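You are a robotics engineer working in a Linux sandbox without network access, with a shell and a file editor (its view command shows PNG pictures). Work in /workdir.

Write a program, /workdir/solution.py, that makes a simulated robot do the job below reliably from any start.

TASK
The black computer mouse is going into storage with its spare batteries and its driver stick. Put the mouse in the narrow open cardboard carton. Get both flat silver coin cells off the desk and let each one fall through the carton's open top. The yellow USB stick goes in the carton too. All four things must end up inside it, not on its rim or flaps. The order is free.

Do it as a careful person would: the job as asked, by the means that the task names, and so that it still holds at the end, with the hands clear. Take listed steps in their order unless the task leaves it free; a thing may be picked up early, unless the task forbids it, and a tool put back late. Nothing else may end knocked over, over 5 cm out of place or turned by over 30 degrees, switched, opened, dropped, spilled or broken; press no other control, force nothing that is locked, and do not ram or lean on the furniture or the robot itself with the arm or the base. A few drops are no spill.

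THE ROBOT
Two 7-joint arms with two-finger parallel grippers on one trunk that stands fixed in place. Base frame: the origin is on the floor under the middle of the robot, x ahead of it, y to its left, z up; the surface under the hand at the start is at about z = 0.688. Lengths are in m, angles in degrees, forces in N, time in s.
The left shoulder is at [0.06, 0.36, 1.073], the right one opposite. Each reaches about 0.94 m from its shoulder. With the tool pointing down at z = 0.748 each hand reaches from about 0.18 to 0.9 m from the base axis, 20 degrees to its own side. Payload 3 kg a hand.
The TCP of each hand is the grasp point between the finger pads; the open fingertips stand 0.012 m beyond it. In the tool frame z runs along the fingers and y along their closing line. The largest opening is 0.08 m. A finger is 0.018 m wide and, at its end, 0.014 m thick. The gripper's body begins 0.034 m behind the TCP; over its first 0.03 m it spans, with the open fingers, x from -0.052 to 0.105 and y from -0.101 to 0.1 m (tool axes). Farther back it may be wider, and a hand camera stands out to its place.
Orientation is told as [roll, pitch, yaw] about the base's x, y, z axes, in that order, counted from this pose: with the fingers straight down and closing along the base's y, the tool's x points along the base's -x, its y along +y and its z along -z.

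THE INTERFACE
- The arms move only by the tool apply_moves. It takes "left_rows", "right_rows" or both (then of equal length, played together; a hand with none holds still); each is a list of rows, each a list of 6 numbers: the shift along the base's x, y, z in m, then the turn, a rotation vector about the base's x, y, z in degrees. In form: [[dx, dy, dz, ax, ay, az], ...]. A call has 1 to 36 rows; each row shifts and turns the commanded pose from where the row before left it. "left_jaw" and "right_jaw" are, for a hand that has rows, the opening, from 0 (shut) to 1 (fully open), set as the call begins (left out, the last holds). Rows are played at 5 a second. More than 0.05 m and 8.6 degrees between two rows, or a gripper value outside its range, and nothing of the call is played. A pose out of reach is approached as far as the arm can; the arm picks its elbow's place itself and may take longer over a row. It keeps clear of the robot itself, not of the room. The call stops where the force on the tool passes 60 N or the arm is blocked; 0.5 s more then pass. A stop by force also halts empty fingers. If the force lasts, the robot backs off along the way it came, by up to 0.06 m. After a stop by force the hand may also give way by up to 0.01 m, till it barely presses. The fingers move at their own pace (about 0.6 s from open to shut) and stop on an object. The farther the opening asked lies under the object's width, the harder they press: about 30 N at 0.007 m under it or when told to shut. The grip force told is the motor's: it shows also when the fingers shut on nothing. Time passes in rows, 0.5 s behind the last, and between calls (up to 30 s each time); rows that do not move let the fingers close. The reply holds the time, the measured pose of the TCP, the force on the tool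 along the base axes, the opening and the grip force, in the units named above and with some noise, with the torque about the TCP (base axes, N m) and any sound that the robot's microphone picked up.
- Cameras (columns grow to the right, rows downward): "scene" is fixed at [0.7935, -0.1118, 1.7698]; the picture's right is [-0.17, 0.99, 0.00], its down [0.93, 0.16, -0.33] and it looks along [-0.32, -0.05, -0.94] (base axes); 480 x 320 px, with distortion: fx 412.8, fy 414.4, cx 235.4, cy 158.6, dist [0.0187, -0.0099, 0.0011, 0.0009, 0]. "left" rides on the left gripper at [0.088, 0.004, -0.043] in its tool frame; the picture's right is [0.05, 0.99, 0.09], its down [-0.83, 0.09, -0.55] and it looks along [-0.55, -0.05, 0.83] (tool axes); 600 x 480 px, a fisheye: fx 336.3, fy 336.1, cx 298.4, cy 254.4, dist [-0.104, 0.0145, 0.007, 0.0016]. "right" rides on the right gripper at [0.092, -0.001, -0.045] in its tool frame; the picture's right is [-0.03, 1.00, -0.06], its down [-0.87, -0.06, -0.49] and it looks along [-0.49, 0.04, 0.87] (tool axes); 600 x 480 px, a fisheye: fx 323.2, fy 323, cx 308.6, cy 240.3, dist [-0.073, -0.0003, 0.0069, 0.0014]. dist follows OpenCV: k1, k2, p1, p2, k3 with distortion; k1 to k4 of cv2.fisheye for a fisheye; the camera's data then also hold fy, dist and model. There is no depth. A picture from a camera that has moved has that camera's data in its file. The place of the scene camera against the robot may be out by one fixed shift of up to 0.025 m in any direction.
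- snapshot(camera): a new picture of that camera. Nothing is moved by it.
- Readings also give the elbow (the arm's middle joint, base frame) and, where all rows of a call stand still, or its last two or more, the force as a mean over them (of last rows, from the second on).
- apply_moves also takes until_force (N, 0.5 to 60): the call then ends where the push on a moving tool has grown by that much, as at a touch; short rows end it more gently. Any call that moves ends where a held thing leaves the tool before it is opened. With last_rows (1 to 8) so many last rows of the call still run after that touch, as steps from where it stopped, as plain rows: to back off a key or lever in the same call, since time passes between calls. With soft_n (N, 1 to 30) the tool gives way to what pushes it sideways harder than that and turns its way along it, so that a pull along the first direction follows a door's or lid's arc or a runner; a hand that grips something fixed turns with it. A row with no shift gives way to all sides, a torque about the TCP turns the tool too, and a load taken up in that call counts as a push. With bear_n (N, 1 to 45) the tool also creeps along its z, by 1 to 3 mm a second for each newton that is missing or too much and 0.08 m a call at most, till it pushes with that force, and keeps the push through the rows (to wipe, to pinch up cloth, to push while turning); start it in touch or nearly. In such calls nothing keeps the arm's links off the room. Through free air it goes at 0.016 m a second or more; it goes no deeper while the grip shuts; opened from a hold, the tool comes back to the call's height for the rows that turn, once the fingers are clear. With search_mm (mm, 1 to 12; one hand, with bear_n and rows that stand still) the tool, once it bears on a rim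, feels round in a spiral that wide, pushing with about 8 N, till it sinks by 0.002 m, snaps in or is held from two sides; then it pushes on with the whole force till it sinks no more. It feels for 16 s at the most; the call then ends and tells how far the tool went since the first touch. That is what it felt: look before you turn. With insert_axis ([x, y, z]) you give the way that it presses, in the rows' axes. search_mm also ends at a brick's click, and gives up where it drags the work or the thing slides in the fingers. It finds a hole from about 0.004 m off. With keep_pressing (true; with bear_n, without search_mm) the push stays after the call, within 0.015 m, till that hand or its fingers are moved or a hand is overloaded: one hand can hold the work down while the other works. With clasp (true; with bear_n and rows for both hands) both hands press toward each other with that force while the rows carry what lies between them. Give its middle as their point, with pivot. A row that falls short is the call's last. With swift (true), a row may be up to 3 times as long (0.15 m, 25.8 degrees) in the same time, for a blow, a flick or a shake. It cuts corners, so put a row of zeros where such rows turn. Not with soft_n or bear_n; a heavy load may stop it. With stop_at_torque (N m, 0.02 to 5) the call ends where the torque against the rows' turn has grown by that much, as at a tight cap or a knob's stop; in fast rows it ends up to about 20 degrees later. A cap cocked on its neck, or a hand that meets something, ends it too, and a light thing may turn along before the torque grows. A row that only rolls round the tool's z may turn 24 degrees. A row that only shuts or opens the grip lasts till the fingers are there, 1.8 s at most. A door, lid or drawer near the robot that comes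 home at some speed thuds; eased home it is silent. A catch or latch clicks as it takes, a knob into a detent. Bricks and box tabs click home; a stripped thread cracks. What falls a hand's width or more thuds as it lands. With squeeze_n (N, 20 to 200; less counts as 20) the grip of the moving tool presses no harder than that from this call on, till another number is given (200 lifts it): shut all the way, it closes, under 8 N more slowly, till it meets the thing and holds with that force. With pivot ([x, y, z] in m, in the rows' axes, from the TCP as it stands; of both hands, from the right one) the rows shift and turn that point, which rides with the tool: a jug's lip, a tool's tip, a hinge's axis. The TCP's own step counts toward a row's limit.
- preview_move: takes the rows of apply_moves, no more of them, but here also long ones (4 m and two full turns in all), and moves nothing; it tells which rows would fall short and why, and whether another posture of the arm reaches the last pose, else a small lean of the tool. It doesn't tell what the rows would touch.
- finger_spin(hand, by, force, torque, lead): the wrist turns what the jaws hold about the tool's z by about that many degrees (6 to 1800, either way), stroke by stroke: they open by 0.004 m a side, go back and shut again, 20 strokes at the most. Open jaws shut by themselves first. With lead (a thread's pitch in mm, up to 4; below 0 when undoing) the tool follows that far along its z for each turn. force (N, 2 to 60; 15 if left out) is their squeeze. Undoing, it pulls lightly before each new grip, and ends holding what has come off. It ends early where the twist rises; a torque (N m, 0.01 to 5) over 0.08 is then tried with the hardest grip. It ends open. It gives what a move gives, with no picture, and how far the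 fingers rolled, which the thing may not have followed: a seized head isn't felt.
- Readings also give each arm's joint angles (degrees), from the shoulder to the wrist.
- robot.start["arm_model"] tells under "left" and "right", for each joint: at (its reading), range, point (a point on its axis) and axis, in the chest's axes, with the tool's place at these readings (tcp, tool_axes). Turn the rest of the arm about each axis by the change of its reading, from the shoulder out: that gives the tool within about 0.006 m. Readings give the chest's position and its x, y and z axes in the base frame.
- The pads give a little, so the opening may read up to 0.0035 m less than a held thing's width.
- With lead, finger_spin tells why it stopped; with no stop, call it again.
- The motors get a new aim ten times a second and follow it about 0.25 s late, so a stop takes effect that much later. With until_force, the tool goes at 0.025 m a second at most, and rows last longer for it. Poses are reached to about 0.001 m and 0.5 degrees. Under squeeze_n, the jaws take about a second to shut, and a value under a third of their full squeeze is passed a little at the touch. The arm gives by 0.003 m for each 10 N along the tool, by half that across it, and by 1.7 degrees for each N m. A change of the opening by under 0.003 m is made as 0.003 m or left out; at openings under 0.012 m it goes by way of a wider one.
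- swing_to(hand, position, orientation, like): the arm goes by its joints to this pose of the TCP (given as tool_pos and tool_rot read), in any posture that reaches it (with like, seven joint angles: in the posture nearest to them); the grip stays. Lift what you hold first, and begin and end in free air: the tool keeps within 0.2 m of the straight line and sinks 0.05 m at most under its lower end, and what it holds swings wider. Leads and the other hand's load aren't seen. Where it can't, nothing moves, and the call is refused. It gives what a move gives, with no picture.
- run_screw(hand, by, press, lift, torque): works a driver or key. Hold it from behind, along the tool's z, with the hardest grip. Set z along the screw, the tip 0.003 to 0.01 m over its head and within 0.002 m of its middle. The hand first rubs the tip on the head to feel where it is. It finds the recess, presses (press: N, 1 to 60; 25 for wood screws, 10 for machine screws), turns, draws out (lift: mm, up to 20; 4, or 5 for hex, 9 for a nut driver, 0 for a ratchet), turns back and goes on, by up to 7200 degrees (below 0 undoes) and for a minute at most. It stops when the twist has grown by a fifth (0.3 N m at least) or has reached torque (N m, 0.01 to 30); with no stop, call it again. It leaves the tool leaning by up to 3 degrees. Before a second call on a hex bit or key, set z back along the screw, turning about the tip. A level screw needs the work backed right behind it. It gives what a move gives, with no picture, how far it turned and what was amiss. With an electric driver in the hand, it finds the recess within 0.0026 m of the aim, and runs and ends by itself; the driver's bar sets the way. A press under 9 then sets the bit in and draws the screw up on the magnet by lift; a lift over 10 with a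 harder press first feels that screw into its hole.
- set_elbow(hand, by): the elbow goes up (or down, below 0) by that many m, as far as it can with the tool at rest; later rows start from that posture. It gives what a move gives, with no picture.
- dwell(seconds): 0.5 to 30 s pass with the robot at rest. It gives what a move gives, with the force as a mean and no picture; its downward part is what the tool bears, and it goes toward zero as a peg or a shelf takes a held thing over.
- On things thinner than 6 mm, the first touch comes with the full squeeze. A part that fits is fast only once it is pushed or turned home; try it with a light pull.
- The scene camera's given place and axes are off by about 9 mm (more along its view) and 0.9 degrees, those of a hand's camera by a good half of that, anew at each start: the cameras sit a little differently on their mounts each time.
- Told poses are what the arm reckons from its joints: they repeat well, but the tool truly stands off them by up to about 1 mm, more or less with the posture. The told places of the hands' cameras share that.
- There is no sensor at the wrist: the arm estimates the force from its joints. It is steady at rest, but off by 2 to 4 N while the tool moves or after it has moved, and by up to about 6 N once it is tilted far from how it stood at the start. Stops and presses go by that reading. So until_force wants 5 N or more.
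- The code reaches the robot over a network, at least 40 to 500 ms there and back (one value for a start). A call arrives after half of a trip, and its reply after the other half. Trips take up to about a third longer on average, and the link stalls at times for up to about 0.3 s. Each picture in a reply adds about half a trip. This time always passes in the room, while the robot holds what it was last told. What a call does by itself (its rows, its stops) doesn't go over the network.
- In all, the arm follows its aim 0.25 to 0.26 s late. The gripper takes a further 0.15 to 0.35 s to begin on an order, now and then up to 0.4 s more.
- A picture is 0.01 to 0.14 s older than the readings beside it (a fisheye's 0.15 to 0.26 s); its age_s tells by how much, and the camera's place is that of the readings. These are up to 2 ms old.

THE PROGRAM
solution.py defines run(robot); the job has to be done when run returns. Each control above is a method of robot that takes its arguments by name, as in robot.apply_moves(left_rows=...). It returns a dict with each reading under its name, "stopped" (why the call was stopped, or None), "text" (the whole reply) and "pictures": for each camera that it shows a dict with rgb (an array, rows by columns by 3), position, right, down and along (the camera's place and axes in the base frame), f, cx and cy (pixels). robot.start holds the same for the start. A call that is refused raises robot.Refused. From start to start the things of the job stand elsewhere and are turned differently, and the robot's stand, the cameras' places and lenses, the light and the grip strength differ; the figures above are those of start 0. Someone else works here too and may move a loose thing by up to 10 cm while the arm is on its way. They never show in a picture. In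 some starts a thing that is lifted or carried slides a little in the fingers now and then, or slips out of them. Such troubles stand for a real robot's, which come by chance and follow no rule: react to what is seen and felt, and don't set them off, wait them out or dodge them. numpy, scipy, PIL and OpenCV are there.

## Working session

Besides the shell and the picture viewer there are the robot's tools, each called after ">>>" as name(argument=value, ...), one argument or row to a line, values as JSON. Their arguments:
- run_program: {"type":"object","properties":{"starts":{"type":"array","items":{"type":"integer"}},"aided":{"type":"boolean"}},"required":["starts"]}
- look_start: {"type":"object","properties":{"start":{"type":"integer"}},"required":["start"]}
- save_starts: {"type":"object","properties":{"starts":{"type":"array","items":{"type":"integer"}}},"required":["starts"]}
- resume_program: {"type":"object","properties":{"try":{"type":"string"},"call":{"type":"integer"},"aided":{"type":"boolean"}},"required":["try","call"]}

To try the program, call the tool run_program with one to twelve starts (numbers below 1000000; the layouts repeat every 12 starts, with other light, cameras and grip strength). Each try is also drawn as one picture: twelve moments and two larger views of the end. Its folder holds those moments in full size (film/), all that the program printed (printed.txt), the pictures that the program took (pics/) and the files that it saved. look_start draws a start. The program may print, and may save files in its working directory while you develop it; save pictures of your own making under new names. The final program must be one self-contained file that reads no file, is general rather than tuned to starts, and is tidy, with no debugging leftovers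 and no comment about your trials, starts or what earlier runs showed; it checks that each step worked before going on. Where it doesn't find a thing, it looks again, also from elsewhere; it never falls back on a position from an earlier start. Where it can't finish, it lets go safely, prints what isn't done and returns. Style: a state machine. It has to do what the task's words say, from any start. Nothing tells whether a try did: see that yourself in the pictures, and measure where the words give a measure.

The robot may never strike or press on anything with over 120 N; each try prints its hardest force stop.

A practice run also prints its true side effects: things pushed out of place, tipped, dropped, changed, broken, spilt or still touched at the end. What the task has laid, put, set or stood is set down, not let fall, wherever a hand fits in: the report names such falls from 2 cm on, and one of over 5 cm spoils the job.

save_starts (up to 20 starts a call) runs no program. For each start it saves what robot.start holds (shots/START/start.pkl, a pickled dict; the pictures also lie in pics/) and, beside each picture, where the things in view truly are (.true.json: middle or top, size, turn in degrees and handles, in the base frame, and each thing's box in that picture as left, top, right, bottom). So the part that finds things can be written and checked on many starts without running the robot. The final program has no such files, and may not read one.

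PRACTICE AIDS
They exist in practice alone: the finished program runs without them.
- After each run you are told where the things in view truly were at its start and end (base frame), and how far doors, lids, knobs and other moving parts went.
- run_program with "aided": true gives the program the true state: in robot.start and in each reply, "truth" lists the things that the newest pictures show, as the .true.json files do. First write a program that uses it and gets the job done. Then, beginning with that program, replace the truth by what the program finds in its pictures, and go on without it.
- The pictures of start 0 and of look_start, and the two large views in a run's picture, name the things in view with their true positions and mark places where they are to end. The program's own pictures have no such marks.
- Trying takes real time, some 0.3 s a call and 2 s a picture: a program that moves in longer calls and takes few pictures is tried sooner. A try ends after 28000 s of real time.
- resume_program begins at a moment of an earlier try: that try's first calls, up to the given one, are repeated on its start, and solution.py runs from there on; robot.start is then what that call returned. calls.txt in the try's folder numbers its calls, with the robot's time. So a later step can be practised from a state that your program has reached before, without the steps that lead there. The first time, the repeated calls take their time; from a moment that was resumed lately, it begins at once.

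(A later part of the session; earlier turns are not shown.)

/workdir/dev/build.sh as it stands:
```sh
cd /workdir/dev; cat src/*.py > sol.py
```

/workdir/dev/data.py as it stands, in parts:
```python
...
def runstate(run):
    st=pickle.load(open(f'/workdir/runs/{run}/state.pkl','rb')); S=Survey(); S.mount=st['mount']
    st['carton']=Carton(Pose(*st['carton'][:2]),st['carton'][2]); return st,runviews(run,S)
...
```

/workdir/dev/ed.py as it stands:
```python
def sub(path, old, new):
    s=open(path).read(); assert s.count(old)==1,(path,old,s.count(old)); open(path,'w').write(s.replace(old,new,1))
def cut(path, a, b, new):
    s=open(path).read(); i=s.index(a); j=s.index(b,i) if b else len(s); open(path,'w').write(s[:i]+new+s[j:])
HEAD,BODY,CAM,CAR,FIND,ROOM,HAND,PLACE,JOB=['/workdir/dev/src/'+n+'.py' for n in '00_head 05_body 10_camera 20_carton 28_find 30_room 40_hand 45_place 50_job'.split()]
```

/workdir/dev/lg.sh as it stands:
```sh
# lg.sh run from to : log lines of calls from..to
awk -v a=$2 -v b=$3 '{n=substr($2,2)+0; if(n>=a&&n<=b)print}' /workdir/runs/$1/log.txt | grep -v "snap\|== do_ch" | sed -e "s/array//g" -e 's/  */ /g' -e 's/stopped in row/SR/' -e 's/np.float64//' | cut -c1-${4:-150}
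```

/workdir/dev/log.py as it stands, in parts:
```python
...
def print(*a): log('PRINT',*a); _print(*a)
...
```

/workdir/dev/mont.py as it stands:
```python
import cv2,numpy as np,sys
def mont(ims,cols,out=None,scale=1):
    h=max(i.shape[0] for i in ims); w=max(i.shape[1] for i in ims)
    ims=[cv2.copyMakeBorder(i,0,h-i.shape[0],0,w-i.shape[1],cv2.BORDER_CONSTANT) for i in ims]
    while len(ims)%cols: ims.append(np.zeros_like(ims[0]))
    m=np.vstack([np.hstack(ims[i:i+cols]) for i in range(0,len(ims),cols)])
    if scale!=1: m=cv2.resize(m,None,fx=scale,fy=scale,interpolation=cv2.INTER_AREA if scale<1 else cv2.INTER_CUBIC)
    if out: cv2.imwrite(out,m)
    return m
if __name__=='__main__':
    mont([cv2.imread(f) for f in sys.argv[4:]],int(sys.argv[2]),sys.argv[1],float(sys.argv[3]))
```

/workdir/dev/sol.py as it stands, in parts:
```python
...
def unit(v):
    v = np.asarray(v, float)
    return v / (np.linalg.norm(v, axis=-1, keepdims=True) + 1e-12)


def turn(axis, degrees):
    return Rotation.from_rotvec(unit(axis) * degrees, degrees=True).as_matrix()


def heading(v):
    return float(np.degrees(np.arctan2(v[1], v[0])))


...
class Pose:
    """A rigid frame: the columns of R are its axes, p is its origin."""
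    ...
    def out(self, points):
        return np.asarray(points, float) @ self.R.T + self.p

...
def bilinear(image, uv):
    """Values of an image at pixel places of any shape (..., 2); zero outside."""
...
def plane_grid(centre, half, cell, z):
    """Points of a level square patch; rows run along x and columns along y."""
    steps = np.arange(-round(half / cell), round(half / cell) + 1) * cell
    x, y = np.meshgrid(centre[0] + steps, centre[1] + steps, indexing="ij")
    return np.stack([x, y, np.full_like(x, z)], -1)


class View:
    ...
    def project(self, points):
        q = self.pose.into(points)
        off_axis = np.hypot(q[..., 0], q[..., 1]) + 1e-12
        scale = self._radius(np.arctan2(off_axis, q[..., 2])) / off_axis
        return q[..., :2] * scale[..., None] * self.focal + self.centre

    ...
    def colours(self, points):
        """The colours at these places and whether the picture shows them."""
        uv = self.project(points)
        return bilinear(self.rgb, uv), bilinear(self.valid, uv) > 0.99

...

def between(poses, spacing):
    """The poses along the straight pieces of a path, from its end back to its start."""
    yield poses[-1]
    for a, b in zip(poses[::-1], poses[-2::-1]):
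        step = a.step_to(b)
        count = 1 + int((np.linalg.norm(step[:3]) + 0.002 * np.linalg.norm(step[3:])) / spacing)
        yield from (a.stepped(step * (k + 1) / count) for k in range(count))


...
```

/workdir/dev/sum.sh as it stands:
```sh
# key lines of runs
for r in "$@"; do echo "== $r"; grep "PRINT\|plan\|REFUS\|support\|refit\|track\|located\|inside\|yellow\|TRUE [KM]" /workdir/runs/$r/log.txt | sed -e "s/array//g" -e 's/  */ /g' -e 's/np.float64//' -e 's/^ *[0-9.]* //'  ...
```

>>> run_program(
  starts=[7,11,2,1,5,10],
  aided=true,
)

```text
start 7: the program ran to its end; ended at 541 s after 316 calls; force stops 0; side effects: none; picture: runs/017_start7/film.png
truly, at the start (base frame, m): mouse middle [0.599, -0.653, 0.797], turned -82.0 degrees; open game pad carton middle [0.867, -0.008, 0.883], turned -14.0 degrees; old coin cell middle [0.608, 0.098, 0.778], turned -44.0 degrees; coin cell middle [0.632, -0.012, 0.778], turned 10.0 degrees; usb stick middle [0.646, -0.072, 0.781], turned 2.0 degrees; front keyboard left alt key middle [0.566, -0.262, 0.804], slid to -0.0 (shut 0.0, open 0.004); front keyboard space key middle [0.575, -0.335, 0.805], slid to -0.0 (shut 0.0, open 0.004); front keyboard system key middle [0.563, -0.237, 0.804], slid to -0.0 (shut 0.0, open 0.004); front keyboard c key middle [0.589, -0.291, 0.804], slid to -0.0 (shut 0.0, open 0.004); front keyboard x key middle [0.587, -0.271, 0.804], slid to -0.0 (shut 0.0, open 0.004); front keyboard v key middle [0.592, -0.311, 0.804], slid to -0.0 (shut 0.0, open 0.004); front keyboard z key middle [0.584, -0.252, 0.804], slid to -0.0 (shut 0.0, open 0.004); front keyboard b key middle [0.594, -0.33, 0.804], slid to -0.0 (shut 0.0, open 0.004); front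 keyboard left control key middle [0.559, -0.213, 0.804], slid to -0.0 (shut 0.0, open 0.004); front keyboard n key middle [0.596, -0.35, 0.804], slid to -0.0 (shut 0.0, open 0.004); front keyboard left shift key middle [0.58, -0.22, 0.804], slid to -0.0 (shut 0.0, open 0.004)
truly, at the end (base frame, m): mouse middle [0.875, 0.009, 0.832], turned 161.0 degrees; open game pad carton middle [0.869, -0.001, 0.883], turned -17.0 degrees; old coin cell middle [0.932, -0.001, 0.78], turned 59.0 degrees; usb stick middle [0.927, -0.026, 0.784], turned -17.0 degrees
truly, parts that move: front keyboard left alt key slides from 0 (shut) to 4 (open) mm: -0 at the start, -0 to -0 on the way, -0 at the end; front keyboard space key slides from 0 (shut) to 4 (open) mm: -0 at the start, -0 to -0 on the way, -0 at the end; front keyboard system key slides from 0 (shut) to 4 (open) mm: -0 at the start, -0 to -0 on the way, -0 at the end; front keyboard c key slides from 0 (shut) to 4 (open) mm: -0 at the start, -0 to -0 on the way, -0 at the end; front keyboard x key slides from 0 (shut) to 4 (open) mm: -0 at the start, -0 to -0 on the way, -0 at the end; front keyboard v key slides from 0 (shut) to 4 (open) mm: -0 at the start, -0 to -0 on the way, -0 at the end; front keyboard z key slides from 0 (shut) to 4 (open) mm: -0 at the start, -0 to -0 on the way, -0 at the end; front keyboard b key slides from 0 (shut) to 4 (open) mm: -0 at the start, -0 to -0 on the way, -0 at the end
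pick: the USB stick slipped out of the fingers
release: the coin cell slipped out of the fingers

start 11: the program ran to its end; ended at 456 s after 233 calls; force stops 0; side effects: none; picture: runs/017_start11/film.png
truly, at the start (base frame, m): mouse middle [0.583, -0.618, 0.79], turned -88.0 degrees; open game pad carton middle [0.889, -0.015, 0.876], turned -5.0 degrees; old coin cell middle [0.638, 0.108, 0.771], turned 68.0 degrees; coin cell middle [0.782, 0.118, 0.771], turned -62.0 degrees; usb stick middle [0.68, -0.037, 0.774], turned -51.0 degrees
truly, at the end (base frame, m): mouse middle [0.874, -0.008, 0.823], turned 174.0 degrees; open game pad carton middle [0.889, -0.014, 0.876], turned -6.0 degrees; old coin cell middle [0.93, -0.009, 0.773], turned 159.0 degrees; usb stick middle [0.949, -0.029, 0.775], turned -8.0 degrees; microphone gain knob middle [0.495, -0.747, 1.006], turned to 0.0 degrees (shut 0.0, open 240.0)
truly, parts that move: microphone gain knob turns from 0 (shut) to 240 (open) degrees: 0 at the start, 0 to 0 on the way, 0 at the end; microphone turns from -20 (shut) to 30 (open) degrees: -0 at the start, -0 to -0 on the way, -0 at the end; battery tester test button slides from 0 (shut) to 2 (open) mm: -0 at the start, -0 to -0 on the way, -0 at the end; rear keyboard left control key slides from 0 (shut) to 4 (open) mm: -0 at the start, -0 to -0 on the way, -0 at the end; front keyboard backtick key slides from 0 (shut) to 4 (open) mm: -0 at the start, -0 to -0 on the way, -0 at the end; front keyboard escape key slides from 0 (shut) to 4 (open) mm: -0 at the start, -0 to -0 on the way, -0 at the end; front keyboard tab key slides from 0 (shut) to 4 (open) mm: -0 at the start, -0 to -0 on the way,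 -0 at the end; rear keyboard left shift key slides from 0 (shut) to 4 (open) mm: -0 at the start, -0 to -0 on the way, -0 at the end
pick: the coin cell is no longer where it was

start 2: the program ran to its end; ended at 2230 s after 1547 calls; force stops 0; side effects: monitor was pushed out of place; picture: runs/017_start2/film.png
truly, at the start (base frame, m): mouse middle [0.676, -0.359, 0.818], turned -78.0 degrees; open game pad carton middle [0.798, 0.316, 0.908], turned 127.0 degrees; old coin cell middle [0.704, 0.246, 0.799], turned -166.0 degrees; coin cell middle [0.561, 0.3, 0.799], turned -136.0 degrees; usb stick middle [0.661, 0.241, 0.802], turned -157.0 degrees
truly, at the end (base frame, m): mouse middle [0.79, 0.307, 0.861], turned -51.0 degrees; open game pad carton middle [0.792, 0.31, 0.908], turned 125.0 degrees; usb stick middle [0.816, 0.332, 0.806], turned -145.0 degrees; microphone gain knob middle [0.611, -0.505, 1.041], turned to 0.0 degrees (shut 0.0, open 240.0); microphone middle [0.61, -0.5, 0.991], turned to -0.1 degrees (shut -20.0, open 30.0); microphone light button middle [0.579, -0.546, 0.988], slid to -0.0 (shut 0.0, open 0.002); microphone mute button middle [0.584, -0.562, 0.991], slid to -0.0 (shut 0.0, open 0.002)
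truly, parts that move: microphone gain knob turns from 0 (shut) to 240 (open) degrees: 0 at the start, 0 to 0 on the way, 0 at the end; microphone turns from -20 (shut) to 30 (open) degrees: -0.1 at the start, -0.1 to -0.1 on the way, -0.1 at the end; microphone light button slides from 0 (shut) to 2 (open) mm: -0 at the start, -0 to -0 on the way, -0 at the end; microphone mute button slides from 0 (shut) to 2 (open) mm: -0 at the start, -0 to -0 on the way, -0 at the end; front keyboard system key slides from 0 (shut) to 4 (open) mm: -0 at the start, -0 to -0 on the way, -0 at the end; front keyboard left alt key slides from 0 (shut) to 4 (open) mm: -0 at the start, -0 to -0 on the way, -0 at the end; front keyboard left control key slides from 0 (shut) to 4 (open) mm: -0 at the start, -0 to -0 on the way, -0 at the end; front keyboard z key slides from 0 (shut) to 4 (open) mm: -0 at the start, -0 to -0 on the way, -0 at the end
pick: the USB stick is no longer where it was
pick: the USB stick is no longer where it was
pick: the left hand finds no free way to the coin cell
pick: the left hand finds no free way to the coin cell
inspect: the left hand fell short of its aim (out of reach)
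inspect: the left hand fell short of its aim (out of reach)
pick: the left hand finds no free way to the coin cell
pick: the left hand finds no free way to the coin cell

start 1: the program ran to its end; ended at 415 s after 234 calls; force stops 0; side effects: none; picture: runs/017_start1/film.png
truly, at the start (base frame, m): mouse middle [0.485, -0.579, 0.747], turned -89.0 degrees; open game pad carton middle [0.602, 0.093, 0.829], turned 165.0 degrees; old coin cell middle [0.504, 0.111, 0.729], turned 103.0 degrees; coin cell middle [0.485, -0.042, 0.729], turned -95.0 degrees; usb stick middle [0.578, -0.049, 0.732], turned -61.0 degrees; monitor screen middle [0.811, -0.508, 0.971], turned to -0.0 degrees (shut -4.0, open 16.0); tester remote middle [0.595, 0.255, 0.742], turned -123.0 degrees; battery tester test button middle [0.702, 0.274, 0.749], slid to -0.0 (shut 0.0, open 0.002)
truly, at the end (base frame, m): mouse middle [0.596, 0.098, 0.762], turned 92.0 degrees; open game pad carton middle [0.602, 0.1, 0.829], turned 167.0 degrees; old coin cell middle [0.654, 0.076, 0.733], turned 99.0 degrees; usb stick middle [0.555, 0.091, 0.735], turned -110.0 degrees; microphone gain knob middle [0.401, -0.699, 0.95], turned to 0.0 degrees (shut 0.0, open 240.0); microphone middle [0.401, -0.694, 0.905], turned to -0.0 degrees (shut -20.0, open 30.0); front keyboard menu key middle [0.496, -0.396, 0.754], slid to -0.0 (shut 0.0, open 0.003); front keyboard right control key middle [0.497, -0.419, 0.754], slid to -0.0 (shut 0.0, open 0.003); front keyboard function key middle [0.496, -0.373, 0.754], slid to -0.0 (shut 0.0, open 0.003); front keyboard left arrow key middle [0.497, -0.445, 0.754], slid to -0.0 (shut 0.0, open 0.003); front keyboard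 right alt key middle [0.496, -0.35, 0.754], slid to -0.0 (shut 0.0, open 0.003); front keyboard right shift key middle [0.515, -0.405, 0.754], slid to -0.0 (shut 0.0, open 0.003); front keyboard down arrow key middle [0.497, -0.463, 0.754], slid to -0.0 (shut 0.0, open 0.003); front keyboard slash key middle [0.515, -0.37, 0.753], slid to -0.0 (shut 0.0, open 0.003)
truly, parts that move: monitor screen turns from -4 (shut) to 16 (open) degrees: -0 at the start, -0 to -0 on the way, -0 at the end; battery tester test button slides from 0 (shut) to 2 (open) mm: -0 at the start, -0 to -0 on the way, -0 at the end; microphone gain knob turns from 0 (shut) to 240 (open) degrees: 0 at the start, 0 to 0 on the way, 0 at the end; microphone turns from -20 (shut) to 30 (open) degrees: -0 at the start, -0 to -0 on the way, -0 at the end; front keyboard menu key slides from 0 (shut) to 3 (open) mm: -0 at the start, -0 to -0 on the way, -0 at the end; front keyboard right control key slides from 0 (shut) to 3 (open) mm: -0 at the start, -0 to -0 on the way, -0 at the end; front keyboard function key slides from 0 (shut) to 3 (open) mm: -0 at the start, -0 to -0 on the way, -0 at the end; front keyboard left arrow key slides from 0 (shut) to 3 (open) mm: -0 at the start, -0 to -0 on the way, -0 at the end
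release: the coin cell slipped out of the fingers
pick: the coin cell is no longer where it was

start 5: the program ran to its end; ended at 399 s after 230 calls; force stops 0; side effects: none; picture: runs/017_start5/film.png
truly, at the start (base frame, m): mouse middle [0.666, -0.562, 0.746], turned -76.0 degrees; open game pad carton middle [0.732, 0.125, 0.828], turned 156.0 degrees; old coin cell middle [0.628, 0.127, 0.728], turned 20.0 degrees; coin cell middle [0.553, 0.082, 0.728], turned -100.0 degrees; usb stick middle [0.627, -0.024, 0.73], turned 166.0 degrees
truly, at the end (base frame, m): mouse middle [0.728, 0.126, 0.778], turned -23.0 degrees; open game pad carton middle [0.734, 0.129, 0.828], turned 157.0 degrees; usb stick middle [0.782, 0.129, 0.734], turned 55.0 degrees; microphone gain knob middle [0.611, -0.697, 0.949], turned to 0.0 degrees (shut 0.0, open 240.0)
truly, parts that move: microphone gain knob turns from 0 (shut) to 240 (open) degrees: 0 at the start, 0 to 0 on the way, 0 at the end; microphone turns from -20 (shut) to 30 (open) degrees: -0 at the start, -0 to -0 on the way, -0 at the end; microphone light button slides from 0 (shut) to 2 (open) mm: -0 at the start, -0 to -0 on the way, -0 at the end; microphone mute button slides from 0 (shut) to 2 (open) mm: -0 at the start, -0 to -0 on the way, -0 at the end; battery tester test button slides from 0 (shut) to 2 (open) mm: -0 at the start, -0 to -0 on the way, -0 at the end; lead tester power switch turns from -7 (shut) to 7 (open) degrees: -7 at the start, -7 to -7 on the way, -7 at the end; rear keyboard left control key slides from 0 (shut) to 3 (open) mm: -0 at the start, -0 to -0 on the way, -0 at the end; rear keyboard caps lock key slides from 0 (shut) to 3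 (open) mm: -0 at the start, -0 to -0 on the way, -0 at the end
pick: the coin cell slipped out of the fingers

start 10: the program ran to its end; ended at 363 s after 205 calls; force stops 0; side effects: none; picture: runs/017_start10/film.png
truly, at the start (base frame, m): mouse middle [0.606, -0.463, 0.739], turned -78.0 degrees; open game pad carton middle [0.662, 0.202, 0.819], turned 155.0 degrees; old coin cell middle [0.632, 0.025, 0.721], turned 66.0 degrees; coin cell middle [0.528, 0.224, 0.721], turned -125.0 degrees; usb stick middle [0.61, 0.082, 0.724], turned -34.0 degrees; monitor screen middle [0.91, -0.337, 0.96], turned to -0.0 degrees (shut -4.0, open 16.0)
truly, at the end (base frame, m): mouse middle [0.623, 0.208, 0.772], turned -25.0 degrees; open game pad carton middle [0.656, 0.201, 0.819], turned 156.0 degrees; old coin cell middle [0.67, 0.203, 0.725], turned -19.0 degrees; coin cell middle [0.663, 0.186, 0.725], turned 163.0 degrees; usb stick middle [0.697, 0.197, 0.732], turned 41.0 degrees; microphone gain knob middle [0.546, -0.594, 0.938], turned to 0.0 degrees (shut 0.0, open 240.0); microphone middle [0.545, -0.589, 0.894], turned to -0.0 degrees (shut -20.0, open 30.0); microphone light button middle [0.517, -0.629, 0.891], slid to -0.0 (shut 0.0, open 0.002); microphone mute button middle [0.521, -0.644, 0.893], slid to -0.0 (shut 0.0, open 0.002)
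truly, parts that move: monitor screen turns from -4 (shut) to 16 (open) degrees: -0 at the start, -0 to -0 on the way, -0 at the end; microphone gain knob turns from 0 (shut) to 240 (open) degrees: 0 at the start, 0 to 0 on the way, 0 at the end; microphone turns from -20 (shut) to 30 (open) degrees: -0 at the start, -0 to -0 on the way, -0 at the end; microphone light button slides from 0 (shut) to 2 (open) mm: -0 at the start, -0 to -0 on the way, -0 at the end; microphone mute button slides from 0 (shut) to 2 (open) mm: -0 at the start, -0 to -0 on the way, -0 at the end; front keyboard left control key slides from 0 (shut) to 3 (open) mm: -0 at the start, -0 to -0 on the way, -0 at the end; front keyboard caps lock key slides from 0 (shut) to 3 (open) mm: -0 at the start, -0 to -0 on the way, -0 at the end; front keyboard left shift key slides from 0 (shut) to 3 (open) mm: -0 at the start, -0 to -0 on the way, -0 at the end
```

```bash
cd /workdir && cp -r dev/src dev/src_v2; for s in 7 11 1 5 10; do sh dev/sum.sh 017_start$s | grep -v "support\|plan\|TRUE" | tr '\n' ';' | sed 's/\[[^]]*\] \([0-9]* \[\)/\1/g; s/track \[[^]]*\]/track/g' | cut -c1-900; echo; done; sh dev/sum.sh 017_start2 | grep -v "support\|TRUE" | head -40; grep "TRUE [OCU]" runs/017_start2/log.txt | cut -c1-70 | tail -12
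```

```text
== 017_start7;#65 inside 1 [0.004 0. 0.64 ];#80 stick yellow 1.0 36;#83 stick yellow 0.94 36;#87 PRINT pick: the USB stick slipped out of the fingers;#100 stick yellow 1.0 36;#103 stick yellow 1.0 36;#124 inside 0 [0.029 0.079 0.573];#145 PRINT release: the coin cell slipped out of the fingers;#179 inside 1 [0.012 0.063 0.595];#268 track 7.2 0.75 0.16;#271 track 7.8 0.74 0.2;#283 refit 46 [21. 1. 30.] 0.77 1;#292 refit 46 [46. 2. 22.] 0.79 1;#301 refit 90 [45. 1. 22.] 0.95 1;#313 inside 0 [0.023 0.756 0.564];

== 017_start11;#43 PRINT pick: the coin cell is no longer where it was;#55 stick yellow 1.0 36;#58 stick yellow 1.0 36;#79 inside 0 [0.047 0. 0.639];#114 inside 1 [0.05 0.124 0.635];#157 inside 2 [0.057 0.039 0.591];#184 track 1.8 0.87 0.15;#187 track 2.9 0.72 0.17;#192 REFUSED swing_to it found no way there; nothing moved [ 39. -0. 0. 120. 55. 42. -87.] 44 [23. -0. 25.] 0.76 1;#208 refit 44 [48. 1. 23.] 0.86 1;#217 refit 97 [48. 1. 23.] 0.87 1;#229 inside 1 [0.114 0.747 0.603];

== 017_start1;#51 REFUSED swing_to it found no way there; nothing moved [-13. -41. 0. 141. 14. 73. -63.] [-134.0, 46.7, 146.6, 158.7, -29.8;#59 PRINT release: the coin cell slipped out of the fingers;#64 inside 1 [0. 0. 0.725];#85 PRINT pick: the coin cell is no longer where it was;#102 stick yellow 1.0 36;#105 stick yellow 1.0 36;#128 inside 1 [0.054 0.087 0.721];#166 inside 2 [0.067 0.018 0.711];#191 track 0.2 0.81 0.13;#194 track 1.4 0.77 0.15;#198 REFUSED swing_to it found no way there; nothing moved [-14. -16. 31. 135. 45. 59. -68.] 48 [23. 0. 25.] 0.74 1;#215 refit 46 [46. 0. 24.] 0.89 1;#222 refit 90 [47. 1. 25.] 0.91 1;#230 inside 1 [0.009 0.93 0.683];

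== 017_start5;#49 PRINT pick: the coin cell slipped out of the fingers;#54 inside 0 [0. 0. 0.742];#90 inside 1 [0. 0.058 0.73 ];#123 inside 2 [0. 0.032 0.697];#138 stick yellow 0.78 36;#141 stick yellow 1.0 36;#159 inside 2 [0.06 0.178 0.706];#188 track 13.8 0.83 0.17;#191 track 14.3 0.7 0.21;#203 refit 44 [21. -0. 25.] 0.76 1;#212 refit 44 [46. 0. 21.] 0.79 1;#220 refit 89 [46. 1. 20.] 0.93 1;#228 inside 0 [0.058 0.959 0.649];

== 017_start10;#70 inside 1 [0. 0. 0.593];#81 stick yellow 1.0 36;#84 stick yellow 1.0 36;#102 inside 1 [0.055 0.339 0.612];#136 inside 2 [0.052 0.02 0.579];#164 track 11.8 0.8 0.15;#167 track 10.6 0.71 0.18;#178 refit 46 [21. -0. 28.] 0.81 1;#187 refit 50 [47. 0. 15.] 0.81 1;#194 refit 93 [47. 1. 15.] 0.89 1;#203 inside 2 [0.108 0.601 0.568];

== 017_start2
#39 > plan (12, '[0.706, 0.246, 0.81][0, -8, 15]', (0.036), [11, 13, 0, 104, -4, 57, 28]) 0.7s
#51 > plan (197, '[0.801, 0.319, 0.983][0, 0, -143]', 0.029, [3, 39, 0, 64, 0, 78, -140]) 0.8s
#66 inside 1 [0. 0. 0.725]
#74 > plan (19, '[0.664, 0.237, 0.811][0, 15, -67]', (0.033), [17, 20, 0, 90, -12, 80, -47]) 0.2s
#80 stick yellow 1.0 36
#83 stick yellow 0.0 36
#83 PRINT pick: the USB stick is no longer where it was
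#92 > plan (0, '[0.561, 0.3, 0.809][0, 0, 0]', (0.036), [7, -7, 0, 127, 0, 60, 7]) 0.1s
#104 > plan (198, '[0.802, 0.319, 0.983][0, 0, -143]', 0.029, [3, 39, 0, 63, 0, 78, -140]) 0.9s
#119 inside 1 [0. 0.012 0.685]
#127 > plan (75, '[0.734, 0.231, 0.811][0, -15, 22]', 0.08, [14, 14, 0, 103, -11, 51, 42]) 0.5s
#132 stick yellow 0.69 36
#132 PRINT pick: the USB stick is no longer where it was
#148 > plan (75, '[0.734, 0.231, 0.811][0, -15, 22]', 0.08, [14, 14, 0, 103, -11, 51, 42]) 0.5s
#153 stick yellow 0.83 36
#156 stick yellow 0.97 36
#160 > plan (199, '[0.798, 0.317, 0.983][0, 0, -143]', 0.065, [3, 38, 0, 65, 0, 78, -140]) 0.5s
#175 inside 1 [0.07 0.189 0.721]
#195 PRINT pick: the left hand finds no free way to the coin cell
#201 PRINT pick: the left hand finds no free way to the coin cell
#430 PRINT inspect: the left hand fell short of its aim (out of reach)
#442 PRINT inspect: the left hand fell short of its aim (out of reach)
#848 PRINT pick: the left hand finds no free way to the coin cell
#900 PRINT pick: the left hand finds no free way to the coin cell
#1500 > plan (45, '[0.697, -0.352, 0.823][0, 16, 14]', 0.08, [-23, 37, 45, 53, -26, 114, -2]) 0.1s
#1504 track [ 0.677 -0.3574 0.7964] 12.6 0.73 0.15
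#1507 track [ 0.6768 -0.3574 0.7965] 12.5 0.79 0.19
#1519 refit [0.5002 0.0652 1.1378] 44 [22. 0. 27.] 0.75 1
#1528 refit [0.5 0.0652 1.1367] 44 [48. 1. 23.] 0.82 1
#1530 > plan (156, '[0.802, 0.319, 0.983][0, 0, -143]', 0.068, [3, 47, 0, 36, 0, 98, -140]) 0.3s
#1536 refit [0.8032 0.3195 1.1053] 89 [48. 1. 23.] 0.89 1
#1545 inside 0 [0.001 0.919 0.644]
   0.0 #0    TRUE C [0.561, 0.3, 0.799] -136.0 0
   0.0 #0    TRUE U [0.661, 0.241, 0.802] -157.0 90
 120.6 #62    TRUE O [0.799, 0.318, 0.803] 36.0 0
 149.3 #81    TRUE U [0.729, 0.237, 0.802] -158.0 90
 204.6 #115    TRUE C [0.803, 0.32, 0.807] 81.0 0
 268.0 #159    TRUE U [0.732, 0.23, 0.802] -157.0 90 ('left', array([6
 290.4 #171    TRUE O [0.798, 0.314, 0.803] 35.0 0
 290.4 #171    TRUE C [0.788, 0.3, 0.805] 75.0 12
 290.4 #171    TRUE U [0.821, 0.337, 0.806] -143.0 90
2218.5 #1541    TRUE O [0.796, 0.312, 0.803] 34.0 0
2218.5 #1541    TRUE C [0.783, 0.295, 0.803] 73.0 0
2218.5 #1541    TRUE U [0.816, 0.332, 0.806] -145.0 90
```

```bash
cd /workdir; sh dev/lg.sh 017_start2 427 430 170;  sh dev/lg.sh 017_start2 176 202 200 | grep "find\|do_"; cat > dev/t.py <<'EOF'
from data import *
ims=[]
for run in ['017_start2','017_start1','017_start7','017_start10','015_start3','017_start11']:
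    st,V=runstate(run); c=st['clutter']; d=st['desk']
    im=np.full((330,400,3),255,np.uint8)
    def px(p): return (int(200-p[1]*220),int(330-(p[0]-.0)*220))
    for p in c[np.argsort(c[:,2])]: cv2.circle(im,px(p),1,(0,0,255) if p[2]>d+.12 else (200,150,0) if p[2]>d+.072 else (150,150,150),-1)
    for p in st['tall']: cv2.circle(im,px(p),0,(0,0,0),-1)
    for p in st['carton'].points: cv2.circle(im,px(p),0,(0,160,0),-1)
    v=[v for v in V if v.hand=='right' and abs(v.r['right_tool_rot'][1]+15)<1][0]
    pic=v.rgb[:,:,::-1].copy()
    for uv in v.project(c[c[:,2]>d+.072]): cv2.circle(pic,tuple(np.round(uv).astype(int)),2,(0,0,255),-1)
    ims+=[im,cv2.resize(pic,(400,330))]
mont(ims,4,'a.png')
EOF
cd dev && python3 t.py
```

```text
 650.2 #427 swing l [0.8344, 0.0963, 1.0574] [-9, -12, -17] w 0.0648 F [0.3, -1.1, -2.0] 
 652.3 #428 swing l [0.8419, 0.0981, 1.0576] [9, -11, -73] w 0.0648 F [-0.5, 0.5, 0.3] 
 654.3 #429 swing l [0.8478, 0.0993, 1.0578] [16, 6, -126] w 0.0648 F [-2.0, -3.3, 1.0] 
 656.3 #430 swing l [0.8567, 0.1075, 1.0567] [1, 20, -178] w 0.0648 F [-5.1, 8.2, -0.2] 
 656.3 #430 PRINT inspect: the left hand fell short of its aim (out of reach)
 656.3 #430 == do_recover
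 656.3 #430 == do_inspect
 304.9 #182 > find ('coin cell', [([0.737, -0.139], 0, 0.52), ([0.741, -0.161], 0, 0.51)]) 0.1s
 304.9 #182 == do_inspect
 313.7 #189 > find ('coin cell', [([0.637, -0.369], 0, 0.85), ([0.841, -0.114], 0, 0.75), ([0.819, -0.118], 0, 0.74), ([0.734, -0.115], 0, 0.73)]) 0.1s
 313.7 #189 == do_inspect
 319.5 #195 > find ('coin cell', [([0.64, -0.367], 0, 0.77), ([0.739, -0.205], 0, 0.75), ([0.762, -0.2], 0, 0.72), ([0.744, -0.227], 0, 0.71)]) 0.1s
 319.5 #195 == do_pick
 319.5 #195 PRINT pick: the left hand finds no free way to the coin cell
 319.5 #195 == do_recover
 319.5 #195 == do_inspect
 328.2 #201 > find ('coin cell', [([0.64, -0.367], 0, 0.78), ([0.762, -0.2], 0, 0.75), ([0.74, -0.205], 0, 0.72), ([0.757, -0.179], 0, 0.71)]) 0.1s
 328.2 #201 == do_pick
 328.2 #201 PRINT pick: the left hand finds no free way to the coin cell
 328.2 #201 == do_recover
 328.2 #201 == do_inspect
```

View /workdir/dev/a.png

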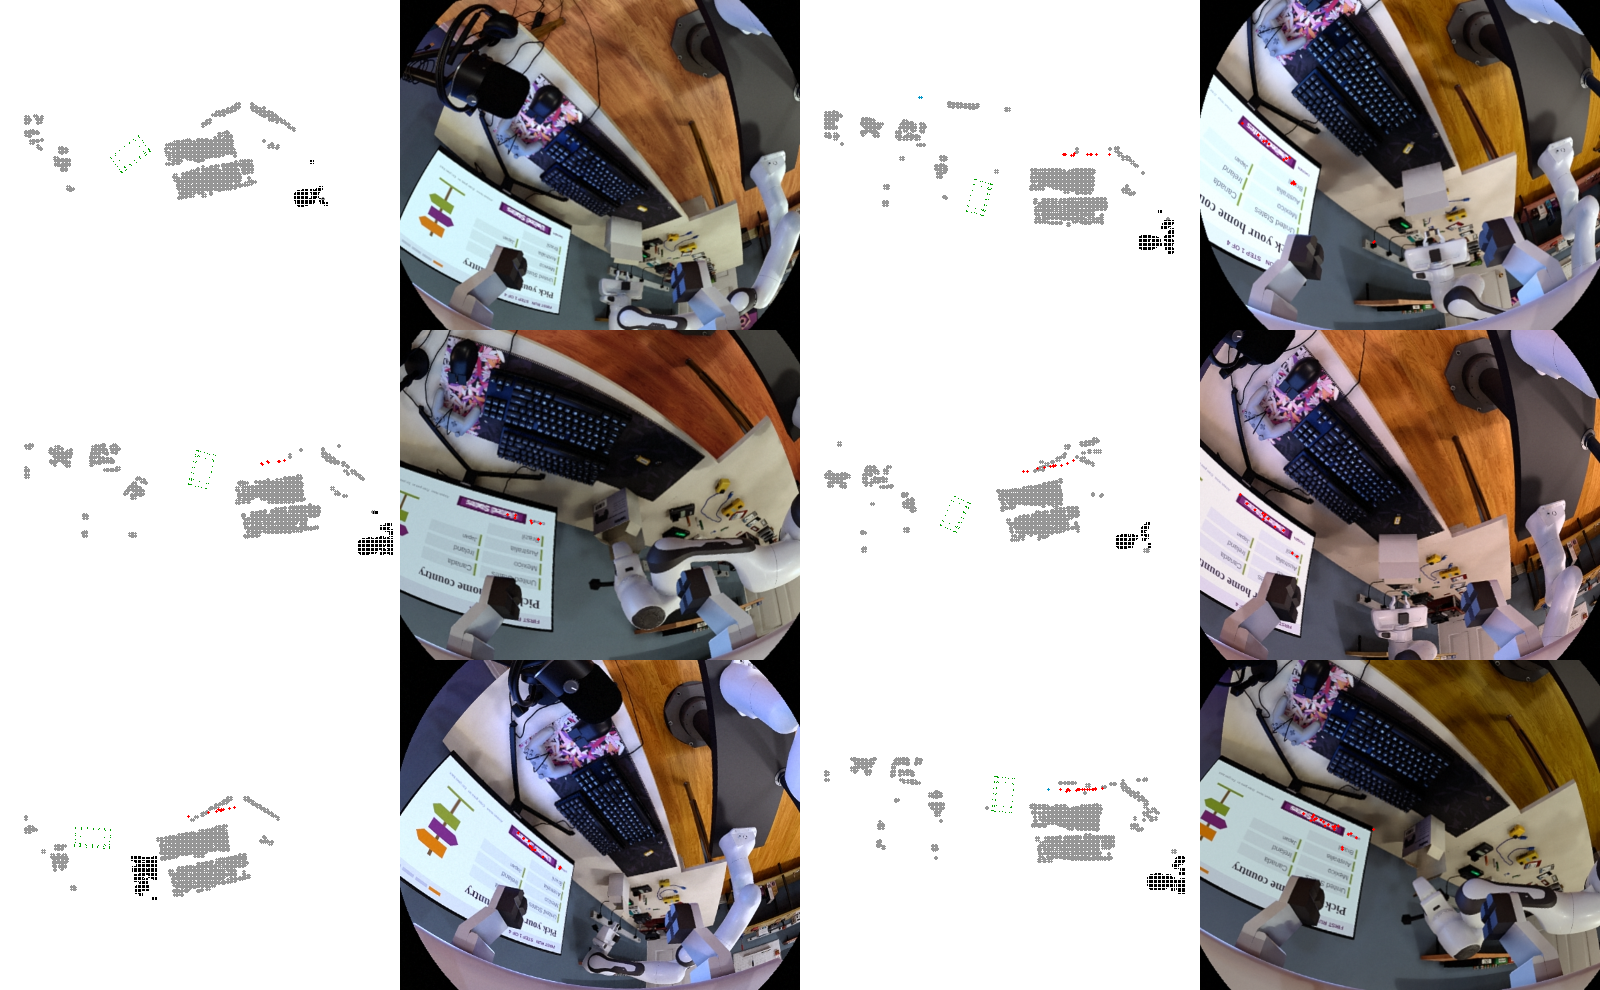

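```bash
cd /workdir && cat > dev/t.py <<'EOF'
from data import *
ims=[]
for run in ['017_start1','015_start3']:
    st,V=runstate(run); d=st['desk']; s=st['carton'].scale
    t=[v.T['monitor screen'] for v in V if 'monitor screen' in v.T][0]; print(t,(t['centre'][2]-d)/s,(t['handles'][0][2]-d)/s)
    a=unit(t['axis']); c=np.array(t['handles'][0]); c[2]=d
    cs=np.array([c+s*(a*y+Z*z) for y,z in ((-.3,.055),(.3,.055),(.3,.41),(-.3,.41),(-.3,.055))])
    pts=np.linspace(cs[:-1],cs[1:],20).reshape(-1,3)
    vs=[V[1],V[4],V[7],[v for v in V if v.hand=='right' and abs(v.r['right_tool_rot'][1]+15)<1][0]]
    for v in vs:
        pic=v.rgb[:,:,::-1].copy()
        for uv in v.project(pts): cv2.circle(pic,tuple(np.round(uv).astype(int)),2,(0,0,255),-1)
        ims+=[cv2.resize(pic,(400,320))]
mont(ims,4,'a.png')
EOF
cd dev && python3 t.py
```

```text
{'name': 'monitor screen', 'centre': [0.811, -0.508, 0.971], 'handles': [[0.807, -0.508, 1.162]], 'moves': 'turns', 'axis': [-0.02, 1.0, 0.0], 'pivot': [0.827, -0.508, 0.959], 'now': -0.0, 'shut_open': [-4.0, 16.0]} 0.22844639374790449 0.40756486029242484
{'name': 'monitor screen', 'centre': [0.849, -0.185, 1.048], 'handles': [[0.845, -0.186, 1.254]], 'moves': 'turns', 'axis': [-0.21, 0.98, 0.0], 'pivot': [0.867, -0.181, 1.034], 'now': -0.1, 'shut_open': [-4.0, 16.0]} 0.23046358275116013 0.41062771784285307
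```

View /workdir/dev/a.png

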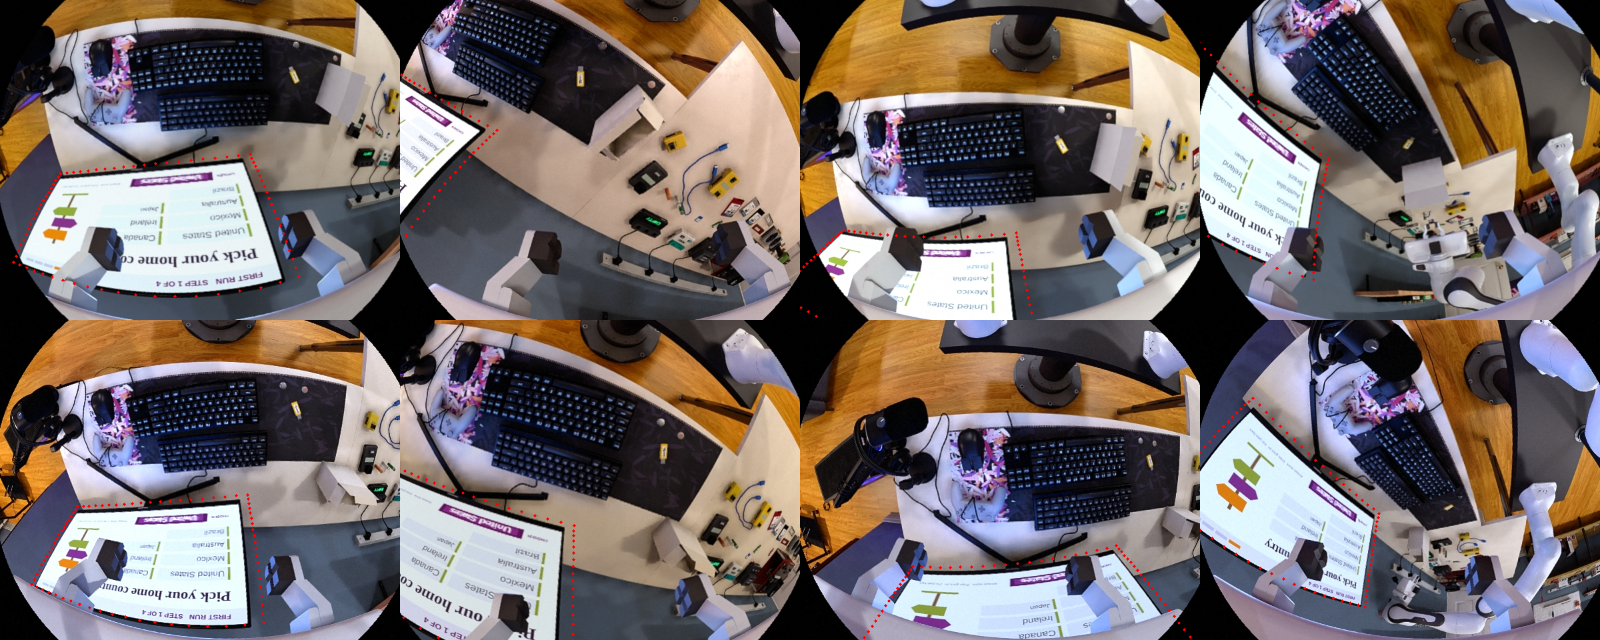

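```bash
cd /workdir && cat > dev/e.py <<'EOF'
exec(open('/workdir/dev/ed.py').read())
sub(ROOM,"def between(",'''def monitor_points(views, desk, scale):
    """Points all over the monitor, which is found as an upright rectangle that is brighter than its surroundings."""
    middle, half = 0.238 * scale * Z, np.array([0, 0.266, 0.152]) * scale
    border = np.array([(0, *pair) for pair in itertools.product(np.linspace(-1, 1, 5), repeat=2) if 1 in np.abs(pair)])
    probes = np.array([middle + border * (half + margin) for margin in (-0.018, 0.018)])
    places, yaws = plane_grid((0.9, -0.4), 0.4, 0.016, desk)[10:-10].reshape(-1, 3), range(-27, 28, 3)
    points = places[:, None, None, None] + np.array([probes @ turn(Z, yaw).T for yaw in yaws])
    score = 0
    for view in views:
        glow = cv2.blur(view.rgb.min(2) / np.float32(255), (5, 5)) ** 2
        values = bilinear(np.dstack([glow, view.valid]), view.project(points))
        score = score - (np.diff(values[..., 0], axis=2)[:, :, 0] * values[..., 1].min(2)).sum(2)
    place, yaw = np.unravel_index(score.argmax(), score.shape)
    sheet = np.array(list(itertools.product((0, 1), np.linspace(-1, 1, 40), np.linspace(-1, 1, 25))))
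    return Pose(places[place], turn(Z, yaws[yaw])).out(middle + sheet * (half + 0.02))


def between(''')
EOF
python3 dev/e.py; sh dev/build.sh; cat > dev/t.py <<'EOF'
from data import *
ims=[]
for run in ['017_start1','015_start3','017_start2','017_start7','017_start11','017_start5','017_start10','010_start0']:
    st,V=runstate(run); d=st['desk']; s=st['carton'].scale
    t=[v.T['monitor screen'] for v in V if 'monitor screen' in v.T]; t0=time.time()
    P=monitor_points(V[:10],d,s); print(run,P.mean(0),round(heading(P[999]-P[0])),t and (t[0]['centre'],round(heading(t[0]['axis']))),round(time.time()-t0,1),P[999])
    v=[v for v in V if v.hand=='right' and abs(v.r['right_tool_rot'][1]+15)<1][0]
    pic=v.rgb[:,:,::-1].copy()
    for uv in v.project(P[:1000]): cv2.circle(pic,tuple(np.round(uv).astype(int)),1,(0,0,255),-1)
    ims+=[cv2.resize(pic[120:,:400],(300,270))]
mont(ims,4,'a.png')
EOF
cd dev && python3 t.py
```

```text
017_start1 [ 0.814  -0.512   0.9812] 90 ([0.811, -0.508, 0.971], 91) 0.7 [ 0.804  -0.2084  1.1633]
015_start3 [ 0.8618 -0.1899  1.0566] 102 ([0.849, -0.185, 1.048], 102) 0.7 [0.7846 0.1251 1.2504]
017_start2 [ 1.0218 -0.2059  1.073 ] 102 ([1.016, -0.279, 1.067], 105) 0.7 [0.9437 0.1134 1.2693]
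017_start7 [ 0.9419 -0.543   1.0481] 96 ([0.937, -0.521, 1.039], 88) 0.7 [ 0.8983 -0.2237  1.2407]
017_start11 [ 0.942  -0.5435  1.0368] 93 ([0.928, -0.539, 1.029], 92) 0.7 [ 0.9152 -0.2243  1.2283]
017_start5 [ 0.9737 -0.4134  0.9777] 105 ([0.969, -0.421, 0.97], 104) 0.7 [ 0.8862 -0.1256  1.1581]
017_start10 [ 0.9258 -0.3339  0.9697] 102 ([0.91, -0.337, 0.96], 101) 0.7 [ 0.8536 -0.0426  1.1497]
010_start0 [ 0.83   -0.4635  0.9322] 93 ([0.824, -0.46, 0.923], 93) 0.7 [ 0.8048 -0.1746  1.1064]Traceback (most recent call last):
  File "/workdir/dev/t.py", line 7, in <module>
    v=[v for v in V if v.hand=='right' and abs(v.r['right_tool_rot'][1]+15)<1][0]
      ~~~~~~~~~~~~~~~~~~~~~~~~~~~~~~~~~~~~~~~~~~~~~~~~~~~~~~~~~~~~~~~~~~~~~~~~^^^
IndexError: list index out of range
```

View /workdir/dev/a.png

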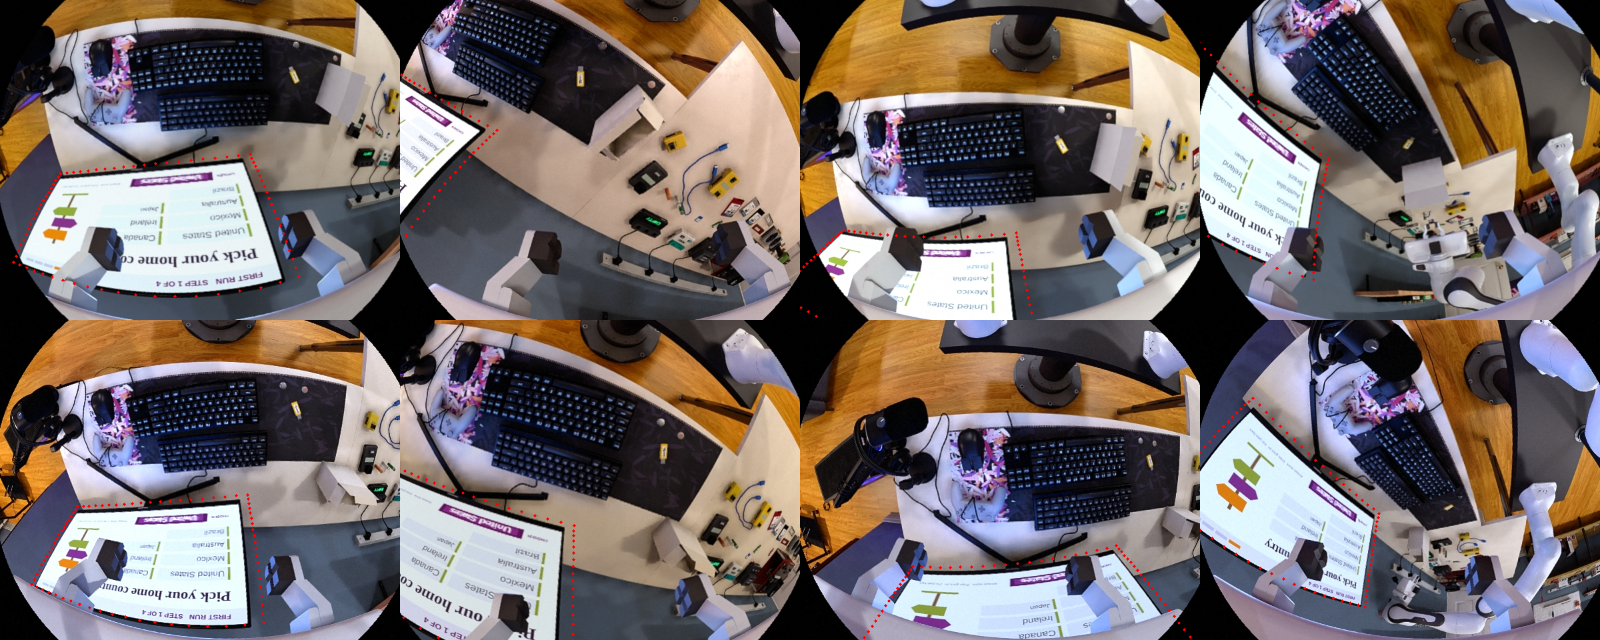

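```bash
cd /workdir && cat > dev/t.py <<'EOF'
from data import *
for run in ['017_start1','017_start2','017_start7']:
    st,V=runstate(run); d=st['desk']; s=st['carton'].scale
    t=[v.T['monitor screen'] for v in V if 'monitor screen' in v.T][0]
    a=unit(t['axis']); c=np.array(t['handles'][0]); c[2]=d
    def prof(ys,zs,ax):
        g=c+s*(a*np.array(ys)[:,None,None]+Z*np.array(zs)[None,:,None]); tot=n=0
        for v in V[:10]:
            rgb,seen=v.colours(g); tot=tot+(rgb.min(2)*seen).sum(ax); n=n+seen.sum(ax)
        return np.round(tot/np.maximum(n,1)).astype(int).tolist(),n.max()
    r=np.arange(-.03,.031,.005)
    print(run,'\n left .266',prof(.266+r,np.linspace(.1,.38,10),1),'\n right',prof(-.266-r,np.linspace(.1,.38,10),1),'\n top .39',prof(np.linspace(-.25,.25,10),.39+r,0),'\n bot .086',prof(np.linspace(-.25,.25,10),.086-r,0))
EOF
cd dev && python3 t.py
```

```text
017_start1 
 left .266 ([211, 220, 237, 242, 242, 225, 142, 63, 22, 53, 60, 61, 63], np.int64(70)) 
 right ([235, 235, 236, 237, 236, 236, 236, 236, 225, 151, 93, 71, 67], np.int64(24)) 
 top .39 ([245, 243, 240, 226, 227, 191, 193, 227, 224, 11, 14, 60, 60], np.int64(19)) 
 bot .086 ([202, 240, 243, 243, 244, 206, 72, 20, 19, 47, 88, 96, 96], np.int64(79))
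017_start2 
 left .266 ([157, 154, 154, 154, 146, 150, 149, 149, 149, 153, 155, 147, 152], np.int64(41)) 
 right ([55, 55, 55, 56, 55, 56, 56, 56, 57, 57, 57, 57, 57], np.int64(26)) 
 top .39 ([213, 210, 211, 211, 199, 0, 0, 0, 0, 0, 0, 0, 0], np.int64(3)) 
 bot .086 ([199, 172, 97, 25, 15, 23, 46, 59, 63, 65, 68, 69, 71], np.int64(77))
017_start7 
 left .266 ([109, 112, 100, 90, 93, 62, 66, 65, 66, 57, 41, 48, 48], np.int64(43)) 
 right ([132, 136, 103, 103, 90, 70, 59, 59, 57, 57, 56, 56, 57], np.int64(20)) 
 top .39 ([194, 195, 188, 188, 0, 0, 0, 0, 0, 0, 0, 0, 0], np.int64(6)) 
 bot .086 ([129, 124, 119, 113, 113, 117, 122, 118, 114, 102, 90, 79, 65], np.int64(65))
```

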